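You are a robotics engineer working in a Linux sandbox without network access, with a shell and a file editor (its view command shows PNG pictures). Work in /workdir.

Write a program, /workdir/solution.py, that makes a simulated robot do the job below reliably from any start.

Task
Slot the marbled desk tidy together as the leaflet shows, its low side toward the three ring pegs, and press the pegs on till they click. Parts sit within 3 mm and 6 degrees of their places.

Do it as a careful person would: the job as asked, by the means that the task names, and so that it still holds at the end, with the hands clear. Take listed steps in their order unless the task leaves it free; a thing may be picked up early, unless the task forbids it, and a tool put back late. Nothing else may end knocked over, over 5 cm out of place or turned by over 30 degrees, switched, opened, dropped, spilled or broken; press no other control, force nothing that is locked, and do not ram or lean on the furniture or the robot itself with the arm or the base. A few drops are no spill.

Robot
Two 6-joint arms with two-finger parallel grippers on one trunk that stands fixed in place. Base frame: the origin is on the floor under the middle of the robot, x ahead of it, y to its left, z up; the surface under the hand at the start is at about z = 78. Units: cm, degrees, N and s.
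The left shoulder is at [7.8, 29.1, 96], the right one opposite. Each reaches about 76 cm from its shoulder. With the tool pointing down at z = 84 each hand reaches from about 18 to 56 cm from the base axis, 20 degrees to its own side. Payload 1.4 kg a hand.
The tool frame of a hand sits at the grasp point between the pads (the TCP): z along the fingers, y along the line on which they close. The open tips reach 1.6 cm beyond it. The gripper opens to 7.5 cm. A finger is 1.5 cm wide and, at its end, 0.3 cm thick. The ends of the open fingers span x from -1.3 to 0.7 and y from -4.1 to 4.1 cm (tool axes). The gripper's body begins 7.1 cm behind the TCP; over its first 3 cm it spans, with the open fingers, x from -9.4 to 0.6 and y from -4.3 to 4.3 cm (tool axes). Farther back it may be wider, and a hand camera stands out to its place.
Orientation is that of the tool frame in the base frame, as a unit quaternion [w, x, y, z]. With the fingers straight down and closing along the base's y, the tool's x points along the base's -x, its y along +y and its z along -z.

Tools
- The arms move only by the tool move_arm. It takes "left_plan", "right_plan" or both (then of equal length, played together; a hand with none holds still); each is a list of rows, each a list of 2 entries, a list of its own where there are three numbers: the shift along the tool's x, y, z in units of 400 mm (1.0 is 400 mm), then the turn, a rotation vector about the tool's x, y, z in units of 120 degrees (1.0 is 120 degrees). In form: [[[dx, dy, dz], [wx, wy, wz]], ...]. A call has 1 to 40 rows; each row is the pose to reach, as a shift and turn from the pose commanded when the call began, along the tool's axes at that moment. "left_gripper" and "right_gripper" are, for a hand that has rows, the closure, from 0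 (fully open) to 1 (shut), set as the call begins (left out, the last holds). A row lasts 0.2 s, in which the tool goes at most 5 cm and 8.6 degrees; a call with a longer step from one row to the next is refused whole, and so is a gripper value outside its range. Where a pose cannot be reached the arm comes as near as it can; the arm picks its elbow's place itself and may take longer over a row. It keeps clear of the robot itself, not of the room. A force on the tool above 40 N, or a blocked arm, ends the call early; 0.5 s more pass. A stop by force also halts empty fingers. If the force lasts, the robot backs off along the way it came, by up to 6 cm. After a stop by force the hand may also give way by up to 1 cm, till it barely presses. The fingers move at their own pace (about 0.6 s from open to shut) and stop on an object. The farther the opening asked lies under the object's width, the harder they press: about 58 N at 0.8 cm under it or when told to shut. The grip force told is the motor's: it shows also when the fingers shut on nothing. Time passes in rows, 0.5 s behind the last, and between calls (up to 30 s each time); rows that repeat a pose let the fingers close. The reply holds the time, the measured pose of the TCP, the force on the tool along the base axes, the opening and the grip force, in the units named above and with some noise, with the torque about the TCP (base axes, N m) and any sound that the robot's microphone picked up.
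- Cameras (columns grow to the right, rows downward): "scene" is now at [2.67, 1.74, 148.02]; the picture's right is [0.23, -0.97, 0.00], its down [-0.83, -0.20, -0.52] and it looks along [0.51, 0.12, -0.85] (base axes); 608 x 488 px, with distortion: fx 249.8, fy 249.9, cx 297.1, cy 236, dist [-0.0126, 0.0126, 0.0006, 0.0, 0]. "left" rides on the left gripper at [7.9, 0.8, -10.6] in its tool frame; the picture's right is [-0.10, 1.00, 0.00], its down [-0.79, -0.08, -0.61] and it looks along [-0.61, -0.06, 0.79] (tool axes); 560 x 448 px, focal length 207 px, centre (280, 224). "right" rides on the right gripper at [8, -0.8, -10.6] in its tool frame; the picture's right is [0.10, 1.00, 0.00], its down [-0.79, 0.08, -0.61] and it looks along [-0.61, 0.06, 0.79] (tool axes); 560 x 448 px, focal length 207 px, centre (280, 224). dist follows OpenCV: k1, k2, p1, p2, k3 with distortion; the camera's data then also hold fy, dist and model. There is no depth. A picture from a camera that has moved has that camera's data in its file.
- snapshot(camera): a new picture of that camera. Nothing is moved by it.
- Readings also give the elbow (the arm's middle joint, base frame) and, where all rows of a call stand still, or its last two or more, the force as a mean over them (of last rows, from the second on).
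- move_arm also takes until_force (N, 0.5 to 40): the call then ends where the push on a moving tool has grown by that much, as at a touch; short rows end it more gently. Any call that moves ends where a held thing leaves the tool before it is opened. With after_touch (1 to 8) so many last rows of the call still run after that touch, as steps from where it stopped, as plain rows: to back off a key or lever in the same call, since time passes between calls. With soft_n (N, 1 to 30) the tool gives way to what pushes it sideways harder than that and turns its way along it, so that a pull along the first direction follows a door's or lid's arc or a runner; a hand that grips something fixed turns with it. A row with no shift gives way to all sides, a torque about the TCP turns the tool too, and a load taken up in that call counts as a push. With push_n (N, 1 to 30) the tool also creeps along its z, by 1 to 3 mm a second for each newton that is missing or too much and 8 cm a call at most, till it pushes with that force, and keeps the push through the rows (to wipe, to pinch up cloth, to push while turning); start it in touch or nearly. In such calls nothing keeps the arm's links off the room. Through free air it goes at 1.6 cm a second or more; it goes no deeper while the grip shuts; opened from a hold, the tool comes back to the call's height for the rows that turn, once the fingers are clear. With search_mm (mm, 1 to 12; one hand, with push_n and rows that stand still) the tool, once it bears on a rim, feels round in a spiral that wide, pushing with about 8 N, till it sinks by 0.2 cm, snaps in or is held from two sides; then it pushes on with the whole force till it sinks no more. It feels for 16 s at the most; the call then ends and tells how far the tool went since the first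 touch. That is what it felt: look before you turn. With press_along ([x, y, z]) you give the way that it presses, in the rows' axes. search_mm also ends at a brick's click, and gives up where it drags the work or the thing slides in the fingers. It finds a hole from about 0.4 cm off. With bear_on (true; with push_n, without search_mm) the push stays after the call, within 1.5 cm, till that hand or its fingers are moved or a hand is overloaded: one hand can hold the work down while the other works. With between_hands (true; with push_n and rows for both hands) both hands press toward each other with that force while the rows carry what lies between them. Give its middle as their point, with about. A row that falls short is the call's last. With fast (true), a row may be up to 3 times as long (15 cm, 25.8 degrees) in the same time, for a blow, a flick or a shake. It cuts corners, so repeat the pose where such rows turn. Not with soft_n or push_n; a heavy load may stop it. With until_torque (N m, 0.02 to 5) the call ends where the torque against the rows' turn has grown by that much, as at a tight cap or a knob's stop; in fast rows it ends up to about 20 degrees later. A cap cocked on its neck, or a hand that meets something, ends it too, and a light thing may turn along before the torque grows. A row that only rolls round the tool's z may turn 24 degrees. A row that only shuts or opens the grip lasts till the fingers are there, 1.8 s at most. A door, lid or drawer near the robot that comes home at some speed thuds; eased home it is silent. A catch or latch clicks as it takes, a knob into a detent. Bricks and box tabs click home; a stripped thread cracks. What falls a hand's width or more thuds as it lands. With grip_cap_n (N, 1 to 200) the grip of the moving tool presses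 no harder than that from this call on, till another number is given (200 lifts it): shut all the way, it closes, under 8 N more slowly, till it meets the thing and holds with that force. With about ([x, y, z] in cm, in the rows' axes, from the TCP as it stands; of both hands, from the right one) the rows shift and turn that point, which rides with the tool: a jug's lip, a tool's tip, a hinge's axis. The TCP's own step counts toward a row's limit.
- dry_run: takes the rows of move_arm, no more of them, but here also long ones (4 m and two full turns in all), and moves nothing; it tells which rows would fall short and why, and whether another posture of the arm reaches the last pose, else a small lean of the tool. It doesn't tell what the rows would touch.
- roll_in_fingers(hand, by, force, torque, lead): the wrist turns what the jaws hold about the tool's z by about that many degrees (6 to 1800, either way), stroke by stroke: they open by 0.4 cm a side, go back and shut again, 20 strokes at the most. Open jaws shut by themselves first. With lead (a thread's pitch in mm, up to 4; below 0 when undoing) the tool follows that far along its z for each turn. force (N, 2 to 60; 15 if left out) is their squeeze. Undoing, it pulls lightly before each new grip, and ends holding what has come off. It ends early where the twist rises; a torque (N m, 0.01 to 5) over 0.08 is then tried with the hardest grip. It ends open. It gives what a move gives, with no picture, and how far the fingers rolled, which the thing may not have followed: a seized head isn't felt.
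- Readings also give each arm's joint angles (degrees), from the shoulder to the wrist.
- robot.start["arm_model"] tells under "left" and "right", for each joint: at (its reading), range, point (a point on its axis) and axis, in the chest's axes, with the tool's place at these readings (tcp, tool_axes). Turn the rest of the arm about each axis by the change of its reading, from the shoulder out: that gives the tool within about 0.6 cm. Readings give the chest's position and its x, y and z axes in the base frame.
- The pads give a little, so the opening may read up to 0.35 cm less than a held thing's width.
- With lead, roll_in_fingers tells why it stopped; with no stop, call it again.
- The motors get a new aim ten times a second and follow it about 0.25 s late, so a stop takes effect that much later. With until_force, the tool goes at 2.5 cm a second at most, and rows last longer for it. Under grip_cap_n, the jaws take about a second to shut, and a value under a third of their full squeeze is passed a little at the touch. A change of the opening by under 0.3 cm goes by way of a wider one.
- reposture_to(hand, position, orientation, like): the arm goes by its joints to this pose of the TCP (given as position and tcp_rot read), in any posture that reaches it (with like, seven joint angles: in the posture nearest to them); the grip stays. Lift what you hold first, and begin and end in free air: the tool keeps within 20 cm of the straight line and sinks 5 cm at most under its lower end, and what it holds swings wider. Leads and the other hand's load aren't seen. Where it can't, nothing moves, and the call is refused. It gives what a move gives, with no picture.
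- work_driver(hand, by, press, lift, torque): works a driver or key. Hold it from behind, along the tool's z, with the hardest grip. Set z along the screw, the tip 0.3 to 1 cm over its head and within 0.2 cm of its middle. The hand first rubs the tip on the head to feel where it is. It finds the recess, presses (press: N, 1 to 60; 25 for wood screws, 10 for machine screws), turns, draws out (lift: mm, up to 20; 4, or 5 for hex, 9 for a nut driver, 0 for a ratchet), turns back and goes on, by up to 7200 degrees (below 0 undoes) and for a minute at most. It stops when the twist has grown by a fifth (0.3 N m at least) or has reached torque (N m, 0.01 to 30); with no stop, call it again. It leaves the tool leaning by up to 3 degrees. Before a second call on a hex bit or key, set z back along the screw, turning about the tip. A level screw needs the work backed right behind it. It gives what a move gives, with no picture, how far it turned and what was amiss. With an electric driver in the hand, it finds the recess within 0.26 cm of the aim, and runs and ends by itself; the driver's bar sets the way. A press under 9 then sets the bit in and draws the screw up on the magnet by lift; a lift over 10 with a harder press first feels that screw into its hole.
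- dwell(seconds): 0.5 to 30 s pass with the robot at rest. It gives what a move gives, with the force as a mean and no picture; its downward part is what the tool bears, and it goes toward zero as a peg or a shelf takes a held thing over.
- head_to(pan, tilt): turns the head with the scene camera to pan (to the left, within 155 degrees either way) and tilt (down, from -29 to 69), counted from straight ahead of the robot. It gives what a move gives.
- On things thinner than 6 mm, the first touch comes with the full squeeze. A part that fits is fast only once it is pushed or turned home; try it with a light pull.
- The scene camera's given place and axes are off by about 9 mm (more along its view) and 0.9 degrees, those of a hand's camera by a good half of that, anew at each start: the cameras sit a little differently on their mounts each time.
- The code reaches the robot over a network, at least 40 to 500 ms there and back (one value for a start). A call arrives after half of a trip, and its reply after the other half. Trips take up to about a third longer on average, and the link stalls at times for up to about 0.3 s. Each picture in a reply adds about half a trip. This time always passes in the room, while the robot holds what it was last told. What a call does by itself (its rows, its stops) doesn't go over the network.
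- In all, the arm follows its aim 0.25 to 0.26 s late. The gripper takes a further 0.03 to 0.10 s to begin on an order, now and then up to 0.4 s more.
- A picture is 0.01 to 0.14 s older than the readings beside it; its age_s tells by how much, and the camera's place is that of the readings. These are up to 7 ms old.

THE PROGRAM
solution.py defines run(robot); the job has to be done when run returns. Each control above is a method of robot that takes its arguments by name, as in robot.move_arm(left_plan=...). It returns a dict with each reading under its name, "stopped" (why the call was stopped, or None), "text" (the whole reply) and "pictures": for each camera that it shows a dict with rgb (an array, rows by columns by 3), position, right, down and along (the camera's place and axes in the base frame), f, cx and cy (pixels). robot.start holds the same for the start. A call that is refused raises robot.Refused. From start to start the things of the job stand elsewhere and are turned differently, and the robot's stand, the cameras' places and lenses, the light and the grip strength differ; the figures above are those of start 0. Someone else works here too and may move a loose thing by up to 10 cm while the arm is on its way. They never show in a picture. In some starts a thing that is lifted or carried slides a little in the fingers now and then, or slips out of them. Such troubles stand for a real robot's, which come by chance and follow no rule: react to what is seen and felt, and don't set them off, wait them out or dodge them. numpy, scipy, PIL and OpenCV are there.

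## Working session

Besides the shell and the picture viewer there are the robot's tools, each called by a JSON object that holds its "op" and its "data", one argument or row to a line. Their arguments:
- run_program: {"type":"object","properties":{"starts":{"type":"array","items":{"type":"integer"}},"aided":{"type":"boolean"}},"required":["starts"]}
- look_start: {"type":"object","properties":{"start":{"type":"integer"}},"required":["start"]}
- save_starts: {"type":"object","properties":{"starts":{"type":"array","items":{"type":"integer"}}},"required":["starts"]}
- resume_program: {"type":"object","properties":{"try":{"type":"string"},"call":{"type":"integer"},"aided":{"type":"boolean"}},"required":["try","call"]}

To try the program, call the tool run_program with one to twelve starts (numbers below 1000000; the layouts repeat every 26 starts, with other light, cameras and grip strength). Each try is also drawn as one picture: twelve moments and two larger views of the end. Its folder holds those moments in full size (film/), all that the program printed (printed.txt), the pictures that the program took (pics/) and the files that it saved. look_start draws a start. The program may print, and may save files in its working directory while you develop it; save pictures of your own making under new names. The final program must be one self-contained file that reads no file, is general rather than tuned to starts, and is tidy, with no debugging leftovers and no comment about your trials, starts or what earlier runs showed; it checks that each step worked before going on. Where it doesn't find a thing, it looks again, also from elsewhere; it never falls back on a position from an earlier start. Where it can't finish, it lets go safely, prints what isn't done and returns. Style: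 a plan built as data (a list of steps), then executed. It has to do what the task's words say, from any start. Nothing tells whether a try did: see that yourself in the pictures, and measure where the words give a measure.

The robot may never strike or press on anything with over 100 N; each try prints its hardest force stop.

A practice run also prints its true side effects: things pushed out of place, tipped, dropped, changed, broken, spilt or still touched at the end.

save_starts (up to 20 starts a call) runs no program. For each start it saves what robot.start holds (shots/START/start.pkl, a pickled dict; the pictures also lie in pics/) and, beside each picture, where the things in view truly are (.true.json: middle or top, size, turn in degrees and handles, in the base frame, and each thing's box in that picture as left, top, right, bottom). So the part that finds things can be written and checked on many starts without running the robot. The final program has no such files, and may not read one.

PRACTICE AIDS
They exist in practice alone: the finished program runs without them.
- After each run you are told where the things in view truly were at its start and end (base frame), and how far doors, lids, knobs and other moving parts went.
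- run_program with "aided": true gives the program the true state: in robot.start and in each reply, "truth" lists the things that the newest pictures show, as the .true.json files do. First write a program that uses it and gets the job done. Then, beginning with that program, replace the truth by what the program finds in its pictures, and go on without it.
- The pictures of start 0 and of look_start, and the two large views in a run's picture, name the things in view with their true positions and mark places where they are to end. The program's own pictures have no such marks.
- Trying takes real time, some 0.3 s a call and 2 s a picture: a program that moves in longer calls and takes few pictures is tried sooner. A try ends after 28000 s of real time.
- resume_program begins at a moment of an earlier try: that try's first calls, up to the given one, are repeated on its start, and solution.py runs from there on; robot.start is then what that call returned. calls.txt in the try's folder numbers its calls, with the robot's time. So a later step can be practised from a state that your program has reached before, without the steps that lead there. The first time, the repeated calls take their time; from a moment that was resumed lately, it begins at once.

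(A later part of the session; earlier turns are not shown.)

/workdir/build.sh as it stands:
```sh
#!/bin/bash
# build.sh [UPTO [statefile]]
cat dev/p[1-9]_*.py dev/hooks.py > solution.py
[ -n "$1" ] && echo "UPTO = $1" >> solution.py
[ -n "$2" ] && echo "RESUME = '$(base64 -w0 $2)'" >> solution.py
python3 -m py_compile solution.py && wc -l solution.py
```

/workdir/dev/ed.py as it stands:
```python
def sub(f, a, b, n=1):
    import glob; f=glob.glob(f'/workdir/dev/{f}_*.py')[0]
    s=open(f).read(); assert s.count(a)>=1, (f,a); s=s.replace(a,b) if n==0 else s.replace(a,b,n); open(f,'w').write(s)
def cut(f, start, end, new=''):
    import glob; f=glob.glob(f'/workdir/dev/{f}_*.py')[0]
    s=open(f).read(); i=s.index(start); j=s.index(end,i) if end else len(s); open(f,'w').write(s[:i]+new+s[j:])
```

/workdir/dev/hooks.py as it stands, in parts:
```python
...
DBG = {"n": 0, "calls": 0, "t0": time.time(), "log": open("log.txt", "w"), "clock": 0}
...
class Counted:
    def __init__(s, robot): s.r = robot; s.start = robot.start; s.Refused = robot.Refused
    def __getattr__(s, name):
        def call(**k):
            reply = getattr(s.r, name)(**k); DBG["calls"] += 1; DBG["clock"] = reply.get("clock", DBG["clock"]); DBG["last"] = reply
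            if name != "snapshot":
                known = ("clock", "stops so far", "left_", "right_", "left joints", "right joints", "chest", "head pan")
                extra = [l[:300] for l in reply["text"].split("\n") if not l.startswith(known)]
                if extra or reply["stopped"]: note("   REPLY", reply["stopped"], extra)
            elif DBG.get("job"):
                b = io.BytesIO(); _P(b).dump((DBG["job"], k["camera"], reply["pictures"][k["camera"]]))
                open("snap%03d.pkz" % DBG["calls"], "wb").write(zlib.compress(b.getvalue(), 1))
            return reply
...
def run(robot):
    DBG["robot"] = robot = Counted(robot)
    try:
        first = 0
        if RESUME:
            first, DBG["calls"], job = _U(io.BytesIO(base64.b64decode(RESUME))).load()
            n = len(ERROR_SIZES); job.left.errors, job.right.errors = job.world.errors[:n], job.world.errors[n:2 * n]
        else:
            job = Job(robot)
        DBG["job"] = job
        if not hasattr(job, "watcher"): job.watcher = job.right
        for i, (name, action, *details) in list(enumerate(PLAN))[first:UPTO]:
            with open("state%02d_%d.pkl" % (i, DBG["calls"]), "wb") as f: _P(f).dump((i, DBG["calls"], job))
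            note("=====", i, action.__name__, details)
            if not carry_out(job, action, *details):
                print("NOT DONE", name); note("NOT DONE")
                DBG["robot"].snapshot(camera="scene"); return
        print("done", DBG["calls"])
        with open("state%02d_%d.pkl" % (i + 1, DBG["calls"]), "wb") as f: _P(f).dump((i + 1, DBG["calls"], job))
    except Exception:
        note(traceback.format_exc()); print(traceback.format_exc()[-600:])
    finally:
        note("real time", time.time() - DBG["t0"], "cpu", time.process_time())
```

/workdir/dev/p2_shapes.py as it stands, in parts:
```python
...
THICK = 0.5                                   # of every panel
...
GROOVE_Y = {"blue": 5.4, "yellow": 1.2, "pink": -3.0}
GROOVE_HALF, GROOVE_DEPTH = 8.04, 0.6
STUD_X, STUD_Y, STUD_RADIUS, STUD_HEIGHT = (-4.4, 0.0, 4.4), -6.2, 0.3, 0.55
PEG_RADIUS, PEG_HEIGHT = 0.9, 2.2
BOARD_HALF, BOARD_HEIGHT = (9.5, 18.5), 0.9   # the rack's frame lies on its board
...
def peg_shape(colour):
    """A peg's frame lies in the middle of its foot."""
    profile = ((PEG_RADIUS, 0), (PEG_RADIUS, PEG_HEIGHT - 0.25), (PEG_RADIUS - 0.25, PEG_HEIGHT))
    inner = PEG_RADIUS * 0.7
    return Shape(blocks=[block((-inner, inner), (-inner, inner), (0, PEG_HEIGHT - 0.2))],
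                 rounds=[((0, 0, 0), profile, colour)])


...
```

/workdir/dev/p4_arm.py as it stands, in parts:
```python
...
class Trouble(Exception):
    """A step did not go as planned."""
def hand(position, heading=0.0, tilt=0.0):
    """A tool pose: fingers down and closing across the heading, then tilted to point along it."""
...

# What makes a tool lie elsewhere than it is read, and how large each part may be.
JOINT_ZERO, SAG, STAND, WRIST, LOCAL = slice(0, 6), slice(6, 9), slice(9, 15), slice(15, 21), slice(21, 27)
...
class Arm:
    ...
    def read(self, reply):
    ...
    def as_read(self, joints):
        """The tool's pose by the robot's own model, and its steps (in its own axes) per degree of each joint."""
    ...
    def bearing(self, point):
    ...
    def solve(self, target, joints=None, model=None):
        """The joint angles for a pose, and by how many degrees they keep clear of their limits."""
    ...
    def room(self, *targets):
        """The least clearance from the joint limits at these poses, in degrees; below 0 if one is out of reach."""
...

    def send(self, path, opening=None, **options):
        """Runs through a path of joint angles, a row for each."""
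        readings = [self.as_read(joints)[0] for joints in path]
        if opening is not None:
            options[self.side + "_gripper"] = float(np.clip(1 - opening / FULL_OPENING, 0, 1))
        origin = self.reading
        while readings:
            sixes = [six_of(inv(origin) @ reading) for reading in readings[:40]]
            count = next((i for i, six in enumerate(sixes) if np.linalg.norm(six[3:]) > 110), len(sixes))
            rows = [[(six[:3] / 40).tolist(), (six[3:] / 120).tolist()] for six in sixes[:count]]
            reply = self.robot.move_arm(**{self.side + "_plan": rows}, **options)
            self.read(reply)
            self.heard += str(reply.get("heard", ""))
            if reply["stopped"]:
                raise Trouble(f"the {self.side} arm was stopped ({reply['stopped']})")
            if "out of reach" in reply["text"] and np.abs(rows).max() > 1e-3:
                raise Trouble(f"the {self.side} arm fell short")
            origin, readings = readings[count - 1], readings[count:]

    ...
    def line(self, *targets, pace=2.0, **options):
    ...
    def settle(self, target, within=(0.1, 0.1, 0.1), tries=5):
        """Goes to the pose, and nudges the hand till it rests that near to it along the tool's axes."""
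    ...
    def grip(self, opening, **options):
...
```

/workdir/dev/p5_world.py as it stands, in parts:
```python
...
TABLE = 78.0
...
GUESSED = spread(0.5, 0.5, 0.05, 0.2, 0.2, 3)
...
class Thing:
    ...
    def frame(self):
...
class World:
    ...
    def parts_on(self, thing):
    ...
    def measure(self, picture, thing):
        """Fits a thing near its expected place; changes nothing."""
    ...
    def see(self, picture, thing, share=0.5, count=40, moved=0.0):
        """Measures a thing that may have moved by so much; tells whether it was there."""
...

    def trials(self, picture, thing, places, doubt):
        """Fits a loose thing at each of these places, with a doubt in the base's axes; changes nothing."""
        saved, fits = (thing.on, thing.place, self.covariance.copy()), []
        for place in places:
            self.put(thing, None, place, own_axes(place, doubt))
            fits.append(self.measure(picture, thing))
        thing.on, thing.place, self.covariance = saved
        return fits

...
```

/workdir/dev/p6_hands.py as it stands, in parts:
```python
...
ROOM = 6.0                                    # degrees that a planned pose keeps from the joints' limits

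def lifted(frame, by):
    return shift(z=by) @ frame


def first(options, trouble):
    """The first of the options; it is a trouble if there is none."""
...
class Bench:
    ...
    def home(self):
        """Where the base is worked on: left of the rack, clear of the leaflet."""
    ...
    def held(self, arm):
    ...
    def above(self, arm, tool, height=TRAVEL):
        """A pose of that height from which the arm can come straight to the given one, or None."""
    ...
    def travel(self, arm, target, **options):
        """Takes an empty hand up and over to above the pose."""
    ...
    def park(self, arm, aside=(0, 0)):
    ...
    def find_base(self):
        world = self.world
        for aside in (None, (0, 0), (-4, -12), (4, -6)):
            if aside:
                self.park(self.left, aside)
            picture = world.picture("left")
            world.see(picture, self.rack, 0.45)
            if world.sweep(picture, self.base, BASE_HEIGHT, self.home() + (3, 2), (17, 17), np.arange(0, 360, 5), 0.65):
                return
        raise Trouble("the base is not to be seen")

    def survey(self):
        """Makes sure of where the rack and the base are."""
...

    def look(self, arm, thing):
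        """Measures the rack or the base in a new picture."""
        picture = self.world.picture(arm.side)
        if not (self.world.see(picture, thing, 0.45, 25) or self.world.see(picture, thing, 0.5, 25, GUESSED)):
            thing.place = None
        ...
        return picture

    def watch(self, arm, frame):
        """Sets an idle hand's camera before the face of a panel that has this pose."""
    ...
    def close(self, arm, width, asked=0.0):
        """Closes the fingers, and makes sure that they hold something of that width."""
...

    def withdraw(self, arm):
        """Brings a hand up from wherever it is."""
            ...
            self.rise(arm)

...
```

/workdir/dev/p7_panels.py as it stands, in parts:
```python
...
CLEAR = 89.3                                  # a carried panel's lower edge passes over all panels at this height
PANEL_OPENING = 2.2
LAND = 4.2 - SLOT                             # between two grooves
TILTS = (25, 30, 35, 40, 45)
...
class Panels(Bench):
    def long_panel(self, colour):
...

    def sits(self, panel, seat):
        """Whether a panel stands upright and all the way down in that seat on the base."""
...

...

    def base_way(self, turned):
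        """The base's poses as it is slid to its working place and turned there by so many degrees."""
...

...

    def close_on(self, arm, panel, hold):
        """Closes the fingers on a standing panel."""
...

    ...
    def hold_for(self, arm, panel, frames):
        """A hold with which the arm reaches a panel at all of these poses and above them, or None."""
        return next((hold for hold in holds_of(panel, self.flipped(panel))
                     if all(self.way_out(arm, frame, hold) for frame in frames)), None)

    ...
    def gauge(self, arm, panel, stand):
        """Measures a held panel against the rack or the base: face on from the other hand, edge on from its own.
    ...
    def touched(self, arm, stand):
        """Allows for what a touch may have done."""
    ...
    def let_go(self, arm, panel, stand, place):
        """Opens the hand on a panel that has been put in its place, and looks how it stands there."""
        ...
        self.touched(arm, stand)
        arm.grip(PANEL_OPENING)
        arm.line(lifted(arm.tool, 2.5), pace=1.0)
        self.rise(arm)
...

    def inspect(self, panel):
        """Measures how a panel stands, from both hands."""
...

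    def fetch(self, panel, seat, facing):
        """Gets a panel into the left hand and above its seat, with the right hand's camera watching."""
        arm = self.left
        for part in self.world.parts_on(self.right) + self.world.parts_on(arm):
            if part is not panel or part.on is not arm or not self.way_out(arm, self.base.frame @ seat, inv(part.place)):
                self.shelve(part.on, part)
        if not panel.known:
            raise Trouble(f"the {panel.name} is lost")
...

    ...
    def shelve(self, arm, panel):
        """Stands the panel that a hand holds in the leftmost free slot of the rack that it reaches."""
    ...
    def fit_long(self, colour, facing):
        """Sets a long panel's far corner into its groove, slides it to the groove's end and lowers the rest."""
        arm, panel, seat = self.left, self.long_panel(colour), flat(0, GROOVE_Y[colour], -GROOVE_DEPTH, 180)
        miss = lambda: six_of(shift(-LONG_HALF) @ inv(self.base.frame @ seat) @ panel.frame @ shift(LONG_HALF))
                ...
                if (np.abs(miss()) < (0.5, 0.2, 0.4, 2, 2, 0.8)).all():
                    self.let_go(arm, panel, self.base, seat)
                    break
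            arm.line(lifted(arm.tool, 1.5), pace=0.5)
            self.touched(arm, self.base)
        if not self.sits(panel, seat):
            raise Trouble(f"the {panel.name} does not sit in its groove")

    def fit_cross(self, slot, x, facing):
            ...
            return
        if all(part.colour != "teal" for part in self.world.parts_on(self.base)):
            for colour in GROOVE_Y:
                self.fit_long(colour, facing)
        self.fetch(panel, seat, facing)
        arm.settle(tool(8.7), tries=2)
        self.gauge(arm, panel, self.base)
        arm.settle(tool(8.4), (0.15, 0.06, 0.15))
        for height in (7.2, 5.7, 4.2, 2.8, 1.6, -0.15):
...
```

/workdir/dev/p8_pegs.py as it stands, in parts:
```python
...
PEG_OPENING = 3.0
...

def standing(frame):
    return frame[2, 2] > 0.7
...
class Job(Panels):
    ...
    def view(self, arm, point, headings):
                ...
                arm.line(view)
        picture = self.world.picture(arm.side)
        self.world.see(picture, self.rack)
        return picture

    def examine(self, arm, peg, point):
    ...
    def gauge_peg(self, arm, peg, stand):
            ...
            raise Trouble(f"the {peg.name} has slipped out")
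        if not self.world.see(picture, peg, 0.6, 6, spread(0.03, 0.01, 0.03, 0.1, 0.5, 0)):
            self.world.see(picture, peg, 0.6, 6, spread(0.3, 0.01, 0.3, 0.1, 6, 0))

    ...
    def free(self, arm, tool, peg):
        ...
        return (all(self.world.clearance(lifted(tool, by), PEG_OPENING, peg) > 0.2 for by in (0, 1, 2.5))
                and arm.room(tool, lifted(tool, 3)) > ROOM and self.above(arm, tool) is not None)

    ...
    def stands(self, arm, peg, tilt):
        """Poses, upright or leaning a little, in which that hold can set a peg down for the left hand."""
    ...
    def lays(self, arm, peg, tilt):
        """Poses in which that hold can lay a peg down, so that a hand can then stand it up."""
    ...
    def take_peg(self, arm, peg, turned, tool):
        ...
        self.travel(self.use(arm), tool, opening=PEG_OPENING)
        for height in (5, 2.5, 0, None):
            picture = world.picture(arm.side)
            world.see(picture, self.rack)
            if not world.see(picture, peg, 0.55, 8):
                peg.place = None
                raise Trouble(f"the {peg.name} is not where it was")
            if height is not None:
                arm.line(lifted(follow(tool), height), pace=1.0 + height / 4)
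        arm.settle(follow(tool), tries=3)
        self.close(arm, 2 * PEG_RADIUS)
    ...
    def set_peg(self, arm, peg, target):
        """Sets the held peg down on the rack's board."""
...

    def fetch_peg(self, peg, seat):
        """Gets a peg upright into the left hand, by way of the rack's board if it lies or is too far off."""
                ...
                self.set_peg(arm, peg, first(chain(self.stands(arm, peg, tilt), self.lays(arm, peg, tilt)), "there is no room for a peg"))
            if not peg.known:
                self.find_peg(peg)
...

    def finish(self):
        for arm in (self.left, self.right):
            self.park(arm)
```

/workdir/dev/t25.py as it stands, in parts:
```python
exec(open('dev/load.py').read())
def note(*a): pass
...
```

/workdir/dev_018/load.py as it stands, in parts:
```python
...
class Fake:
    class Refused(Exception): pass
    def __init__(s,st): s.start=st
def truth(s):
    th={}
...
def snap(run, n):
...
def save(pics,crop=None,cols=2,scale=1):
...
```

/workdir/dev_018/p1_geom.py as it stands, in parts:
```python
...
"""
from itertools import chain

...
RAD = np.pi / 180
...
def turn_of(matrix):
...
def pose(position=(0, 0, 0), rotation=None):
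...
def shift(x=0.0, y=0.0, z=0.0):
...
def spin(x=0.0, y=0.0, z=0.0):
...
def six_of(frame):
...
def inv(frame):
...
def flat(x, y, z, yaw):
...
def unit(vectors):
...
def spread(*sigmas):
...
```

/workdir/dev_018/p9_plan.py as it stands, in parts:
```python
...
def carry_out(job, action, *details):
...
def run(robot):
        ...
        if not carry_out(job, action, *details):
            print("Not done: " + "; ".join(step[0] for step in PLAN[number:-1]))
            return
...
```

```bash
cd /workdir; cat > /tmp/e.py <<'E'
exec(open('dev/ed.py').read())
# arm: rows helper + dry run
sub('p4','''            rows = [[(six[:3] / 40).tolist(), (six[3:] / 120).tolist()] for six in sixes[:count]]
''','''            rows = [row_of(six) for six in sixes[:count]]
''')
sub('p4','''# What makes a tool''','''def row_of(six):
    return [(six[:3] / 40).tolist(), (six[3:] / 120).tolist()]


# What makes a tool''')
sub('p4','''    def send(self''','''    def meets_body(self, target):
        row = row_of(six_of(inv(self.reading) @ self.as_read(self.solve(target)[0])[0]))
        return "body" in self.robot.dry_run(**{self.side + "_plan": [row]})["text"]

    def send(self''')
# world: pick among places
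sub('p5','''    def trials(self''','''    def reconsider(self, picture, thing, places):
        """Moves a part to one of these places on its stand, if it fits the picture clearly better there."""
        places, scores = [thing.place] + places, []
        for thing.place in places:
            scores.append(self.measure(picture, thing).score)
        scores[0] = 1.5 * scores[0] + 10
        thing.place = places[np.argmax(scores)]
        if np.argmax(scores): note("RECONSIDER", picture.name, thing.name, np.array(scores), six_of(inv(places[0]) @ thing.place))

    def trials(self''')
sub('p6','''        picture = self.world.picture(arm.side)
        if not (self.world.see(picture, thing''','''        picture = self.world.picture(arm.side)
        if thing is self.base:
            self.mind_leans(picture)
        if not (self.world.see(picture, thing''')
sub('p6','''    def look(self, arm, thing):''','''    def mind_leans(self, picture):
        """Till a cross panel locks them, any jolt may tip the long panels over in their grooves."""
        parts = self.world.parts_on(self.base)
        for panel in parts if all(part.colour in GROOVE_Y for part in parts) else ():
            seat = groove_seat(panel.colour)
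            now = turn_of(inv(seat) @ panel.place)[0]
            self.world.reconsider(picture, panel, [seat @ spin(x=lean) for lean in (-LEAN, 0, LEAN) if abs(lean - now) > LEAN / 2])

    def look(self, arm, thing):''')
sub('p6','''def lifted(frame''','''def groove_seat(colour):
    return flat(0, GROOVE_Y[colour], -GROOVE_DEPTH, 180)


def lifted(frame''')
sub('p2','''GROOVE_HALF, GROOVE_DEPTH = 8.04, 0.6
''','''GROOVE_HALF, GROOVE_DEPTH = 8.04, 0.6
LEAN = 8.3                                    # of a long panel that has tipped over in its groove
''')
sub('p2','''profile = ((PEG_RADIUS, 0), (PEG_RADIUS, PEG''','''profile = ((PEG_RADIUS - 0.06, 0), (PEG_RADIUS, 0.06), (PEG_RADIUS, PEG''')
cut('p7','    def sits(self','    def base_way','''    def sits(self, panel, seat, lean=2):
        """Whether a panel stands all the way down in that seat on the base, and upright within so many degrees."""
        return panel.on is self.base and (np.abs(six_of(inv(seat) @ panel.place)) < (0.3, 0.2, 0.2, lean, 1.3, 1.2)).all()

    def done(self, panel, seat):
        """Whether an earlier attempt has left a panel in its seat; one that leans there is set upright."""
        self.survey()
        if panel.on is self.base:
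            if self.watcher is not self.right:
                self.travel(self.left, hand((*panel.frame[:2, 3], 98), self.left.bearing(self.home()), 25))
                self.watch(self.right, panel.frame)
            self.inspect(panel)
            for _ in range(3):
                if self.sits(panel, seat, 2 * LEAN) and not self.sits(panel, seat):
                    self.straighten(panel, seat)
        return self.sits(panel, seat)

    def straighten(self, panel, seat):
        """Brings a leaning panel upright between fingers that do not quite close."""
        arm = self.left
        self.put_away(arm)
        hold = self.hold_for(arm, panel, [self.base.frame @ seat])
        if hold is None:
            raise Trouble(f"the {panel.name} is out of reach")
        self.reach_round(arm, self.base, seat @ hold, LEAN_OPENING)
        self.watch(self.right, panel.frame)
        self.let_go(arm, panel, self.base, seat)

''')
cut('p7','    def close_on(self','    def withdraw','''    def reach_round(self, arm, stand, place, opening):
        """Brings the open fingers down on both sides of a panel, to that place on the rack or the base."""
        self.travel(arm, stand.frame @ place, opening=opening)
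        for back, pace in ((3.5, 2.0), (0, 1.0)):
            self.look(arm, stand)
            arm.line(stand.frame @ place @ shift(z=-back), pace=pace)
        self.look(arm, stand)
        arm.settle(stand.frame @ place, (0.15, 0.06, 0.15))

    def close_on(self, arm, panel, hold):
        self.reach_round(arm, panel.on, panel.place @ hold, PANEL_OPENING)
        self.close(arm, THICK)

    def way_out(self, arm, frame, hold, room=1.0):
        """The tool's poses from a panel's place to above all panels, or None."""
        tool, rise = frame @ hold, max(CLEAR - frame[2, 3], 0)
        back = -unit(tool[:3, 2] * (1, 1, 0))
        ways = ([tool, lifted(tool, min(rise, 2.8)), pose(back * by + (0, 0, rise)) @ tool] for by in (0, 3, 6, 9, 12))
        ways = [(min(arm.room(*way), ROOM + 1), way) for way in ways]
        most, way = max(ways, key=lambda way: way[0])
        return way if most > room else None

''')
sub('p7','all(self.way_out(arm, frame, hold) for frame in frames)','all(self.way_out(arm, frame, hold, ROOM) for frame in frames)')
sub('p7','''        arm.grip(PANEL_OPENING)
        arm.line(lifted(arm.tool, 2.5), pace=1.0)''','''        for opening in (THICK + 0.35, PANEL_OPENING):
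            arm.grip(opening)
        arm.line(lifted(arm.tool, 2.5), pace=1.0)''')
sub('p7','PANEL_OPENING = 2.2\n','PANEL_OPENING, LEAN_OPENING = 2.2, 3.6\n')
sub('p7','''        for part in self.world.parts_on(self.right) + self.world.parts_on(arm):
            if part is not panel or part.on is not arm or not self.way_out(arm, self.base.frame @ seat, inv(part.place)):
                self.shelve(part.on, part)
''','''        self.put_away(self.right)
        if panel.on is not arm or not self.way_out(arm, self.base.frame @ seat, inv(panel.place)):
            self.put_away(arm)
''')
sub('p7','''    def fetch(self''','''    def put_away(self, arm):
        if self.held(arm):
            self.shelve(arm, self.held(arm))

    def fetch(self''')
sub('p7','flat(0, GROOVE_Y[colour], -GROOVE_DEPTH, 180)','groove_seat(colour)')
sub('p7','''                    self.let_go(arm, panel, self.base, seat)
                    break
            arm.line(lifted(arm.tool, 1.5), pace=0.5)
            self.touched(arm, self.base)
        if not self.sits(panel, seat):''','''                    self.let_go(arm, panel, self.base, seat)
                    break
            arm.line(lifted(arm.tool, 1.5), pace=0.5)
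            self.touched(arm, self.base)
        if not self.sits(panel, seat, 2 * LEAN):''')
sub('p7','''        if all(part.colour != "teal" for part in self.world.parts_on(self.base)):
            for colour in GROOVE_Y:
                self.fit_long(colour, facing)
        self.fetch(panel, seat, facing)
        arm.settle(tool(8.7), tries=2)
        self.gauge(arm, panel, self.base)
''','''        loose = list(GROOVE_Y) if all(part.colour in GROOVE_Y for part in self.world.parts_on(self.base)) else []
        for colour in loose:
            self.fit_long(colour, facing)
        self.fetch(panel, seat, facing)
        arm.settle(tool(8.7), tries=2)
        self.gauge(arm, panel, self.base)
        if not all(self.sits(self.long_panel(colour), groove_seat(colour), LEAN / 2) for colour in loose):
            raise Trouble("a long panel has tipped over")
''')
# pegs
sub('p8','''        if not self.world.see(picture, peg, 0.6, 6, spread(0.03, 0.01, 0.03, 0.1, 0.5, 0)):
            self.world.see(picture, peg, 0.6, 6,''','''        if not self.world.see(picture, peg, 0.45, 6, spread(0.03, 0.01, 0.03, 0.1, 0.5, 0)):
            self.world.see(picture, peg, 0.4, 6,''')
sub('p8','''                and arm.room(tool, lifted(tool, 3)) > ROOM and self.above(arm, tool) is not None)''','''                and arm.room(tool, lifted(tool, 4)) > ROOM and self.above(arm, tool) is not None
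                and not arm.meets_body(tool @ shift(z=-1.5)))''')
sub('p8','''        for height in (5, 2.5, 0, None):
            picture = world.picture(arm.side)
            world.see(picture, self.rack)
            if not world.see(picture, peg, 0.55, 8):
                peg.place = None
                raise Trouble(f"the {peg.name} is not where it was")
            if height is not None:
                arm.line(lifted(follow(tool), height), pace=1.0 + height / 4)
''','''        for height in (4, 2.2, 0, None):
            picture = world.picture(arm.side)
            world.see(picture, self.rack)
            if not world.see(picture, peg, 0.4, 7) and height is not None:
                peg.place = None
                raise Trouble(f"the {peg.name} is not where it was")
            if height is not None:
                arm.line(lifted(follow(tool), height), pace=1.0 + height / 4)
''')
cut('p8','    def fetch_peg(self','            if not peg.known','''    def put_away(self, arm):
        peg = self.held(arm)
        if peg in self.world.pegs:
            tilt = tilt_on(peg)
            self.set_peg(arm, peg, first(chain(self.stands(arm, peg, tilt), self.lays(arm, peg, tilt)), "there is no room for a peg"))
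        else:
            super().put_away(arm)

    def fetch_peg(self, peg, seat):
        """Gets a peg upright into the left hand, by way of the rack's board if it lies or is too far off."""
        for _ in range(5):
            if peg.on is self.left and 15 < tilt_on(peg) < 45 and self.left.room(self.base.frame @ seat @ inv(peg.place)) > 1:
                return
            for arm in (self.left, self.right):
                self.put_away(arm)
''')
sub('p8','''def standing(frame)''','''def tilt_on(peg):
    """The tilt of the hold on a held peg."""
    return np.arctan2(peg.place[2, 0], -peg.place[2, 2]) / RAD


def standing(frame)''')
cut('p8','    def finish(self','','''    def finish(self):
        for arm in (self.left, self.right):
            self.put_away(arm)
        for arm in (self.left, self.right):
            self.park(arm)

    def give_up(self):
        """Lowers whatever a hand still holds till it touches, and lets go of it there."""
        for arm in (self.left, self.right):
            part = self.held(arm)
            if part:
                part.on = None
                with suppress(Trouble):
                    arm.line(lifted(arm.tool, TABLE - (arm.tool @ part.place)[2, 3]), pace=0.5, until_force=6)
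                part.place = None
                arm.grip(PEG_OPENING)
                self.withdraw(arm)


''')
sub('p1','from itertools import chain','from contextlib import suppress\nfrom itertools import chain')
sub('p9','''            print("Not done: "''','''            if not carry_out(job, Job.finish):
                carry_out(job, Job.give_up)
            print("Not done: "''')
s=open('dev/hooks.py').read().replace('''                DBG["robot"].snapshot(camera="scene"); return''','''                DBG["robot"].snapshot(camera="scene")
                if not carry_out(job, Job.finish): carry_out(job, Job.give_up)
                return''').replace('''            if name != "snapshot":''','''            if name == "dry_run": note("dry", reply["text"][:90])
            elif name != "snapshot":''').replace('''        if not hasattr(job, "watcher"): job.watcher = job.right\n''','')
open('dev/hooks.py','w').write(s)
s=open('dev/load.py').read().replace("    def __init__(s,st): s.start=st","    def __init__(s,st): s.start=st\n    def dry_run(s,**k): return {'text':''}"); open('dev/load.py','w').write(s)
E
python3 /tmp/e.py; cat > dev/t21.py <<'E'
exec(open('dev/load.py').read())
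import os
_n=note
def note(*a):
    if a[0]=='RECONSIDER': _n(run,n,*a)
t0=time.time();k=0
for d in sorted(glob.glob('runs/024*')):
  run=d[5:]; state={}; out=[]
  for f in sorted(glob.glob(d+'/snap*.pkz')):
    n=int(f[-7:-4]); 
    if n>200: break
    if not any(l.startswith('%3d'%n) and ' base ' in l and ' see ' in l for l in open(d+'/log.txt')): continue
    job,pic=snap(run,n); w=job.world; P=w.parts_on(job.base)
    if not P or any(p.colour=='teal' for p in P): continue
    for p in P:
        if p.colour in state and abs(state[p.colour])>4: p.place=groove_seat(p.colour)@spin(x=state[p.colour])
    job.mind_leans(pic); k+=1
    for p in P: state[p.colour]=turn_of(inv(groove_seat(p.colour))@p.place)[0]
    out.append(w.measure(pic,job.base).share)
  print(run,'min share %.2f'%min(out))
print((time.time()-t0)/k)
E
python3 dev/t21.py
```

```text
    024_start29 72 RECONSIDER left blue panel [34.84  0.05 72.54] [-0.    0.02  0.01  8.46  0.07 -0.09]
024_start29 min share 0.69
024_start31 min share 0.52
024_start32 min share 0.65
024_start33 min share 0.54
    024_start34 112 RECONSIDER left blue panel [ 71.87   0.17 107.52] [-0.04  0.03  0.03  8.51  0.17  0.01]
024_start34 min share 0.73
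024_start36 min share 0.67
024_start37 min share 0.61
024_start40 min share 0.67
024_start45 min share 0.64
024_start50 min share 0.58
0.930456651018021
```

```bash
cd /workdir; cat > /tmp/d.py <<'E'
exec(open('dev/load.py').read())
pics=[]
for run,n in (('024_start31',139),('024_start31',145)):
    job,pic=snap(run,n); job.mind_leans(pic); job.world.see(pic,job.base); pics.append(pic)
save(pics,scale=.85)
E
python3 /tmp/d.py
```

```text
    see left base 0.52 252 [ 0.15 -0.11 -0.06 -0.25 -0.2   0.2 ]
    see left base 0.57 265 [ 0.14 -0.13  0.1  -0.04 -0.01  0.38]
```

View /workdir/pics/a.png

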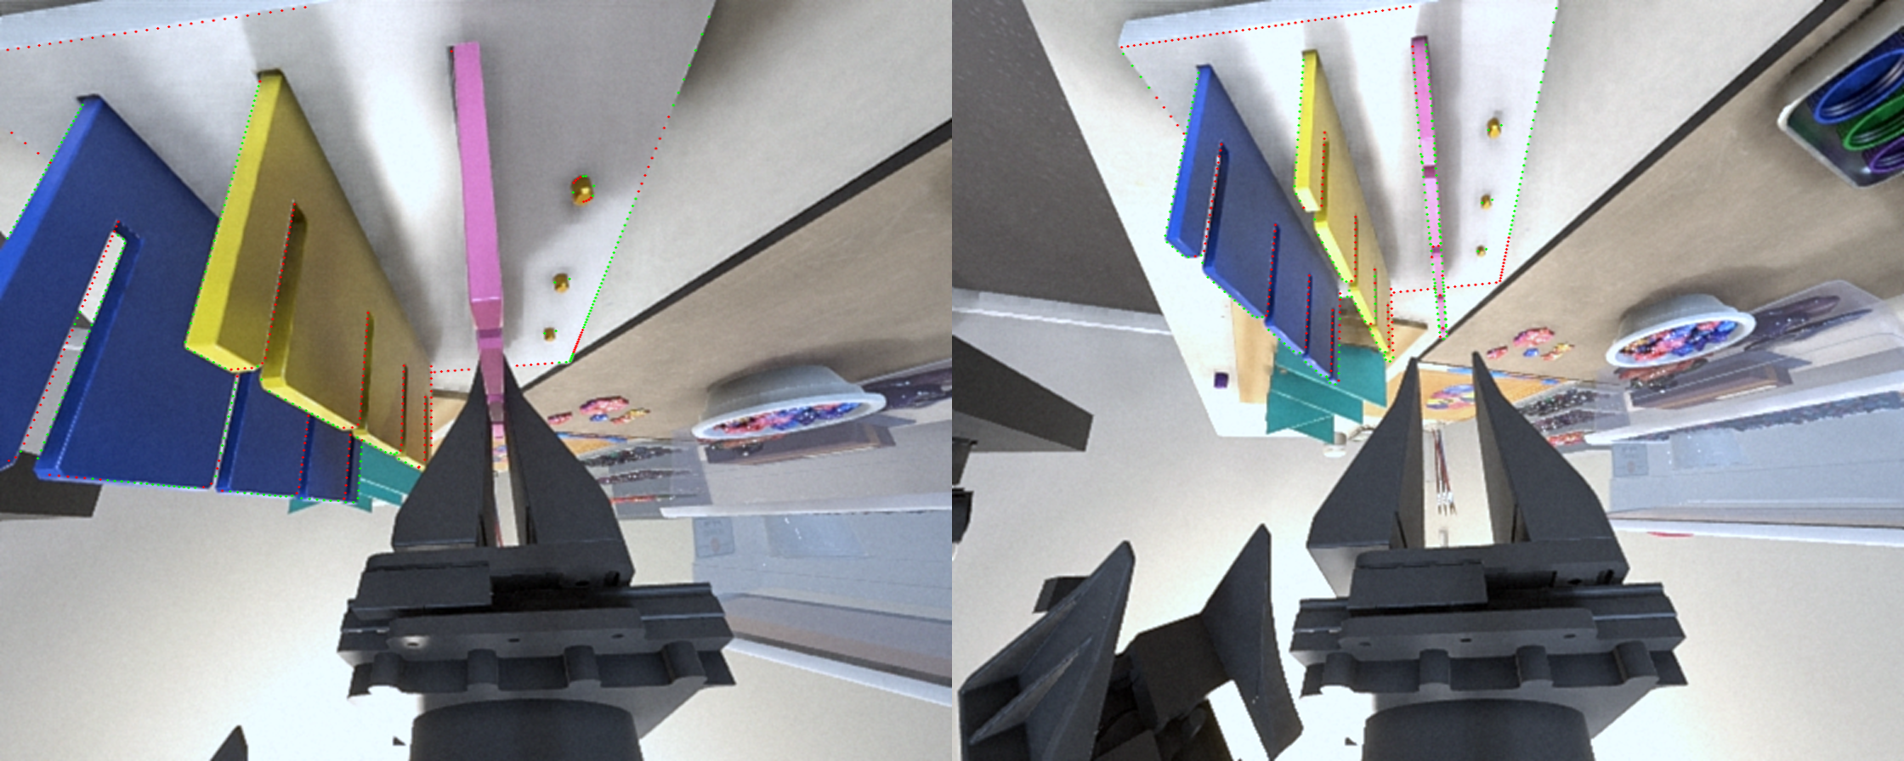

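```bash
cd /workdir; cat > /tmp/e.py <<'E'
exec(open('dev/ed.py').read())
sub('p6','self.world.see(picture, thing, 0.45, 25) or self.world.see(picture, thing, 0.5, 25, GUESSED)','self.world.see(picture, thing, 0.38, 25) or self.world.see(picture, thing, 0.45, 25, GUESSED)')
sub('p6','np.arange(0, 360, 5), 0.65)','np.arange(0, 360, 5), 0.58)')
E
python3 /tmp/e.py; ./build.sh; rm -rf runs/0{0,1}*/pics
```

```text
1929 solution.py
```

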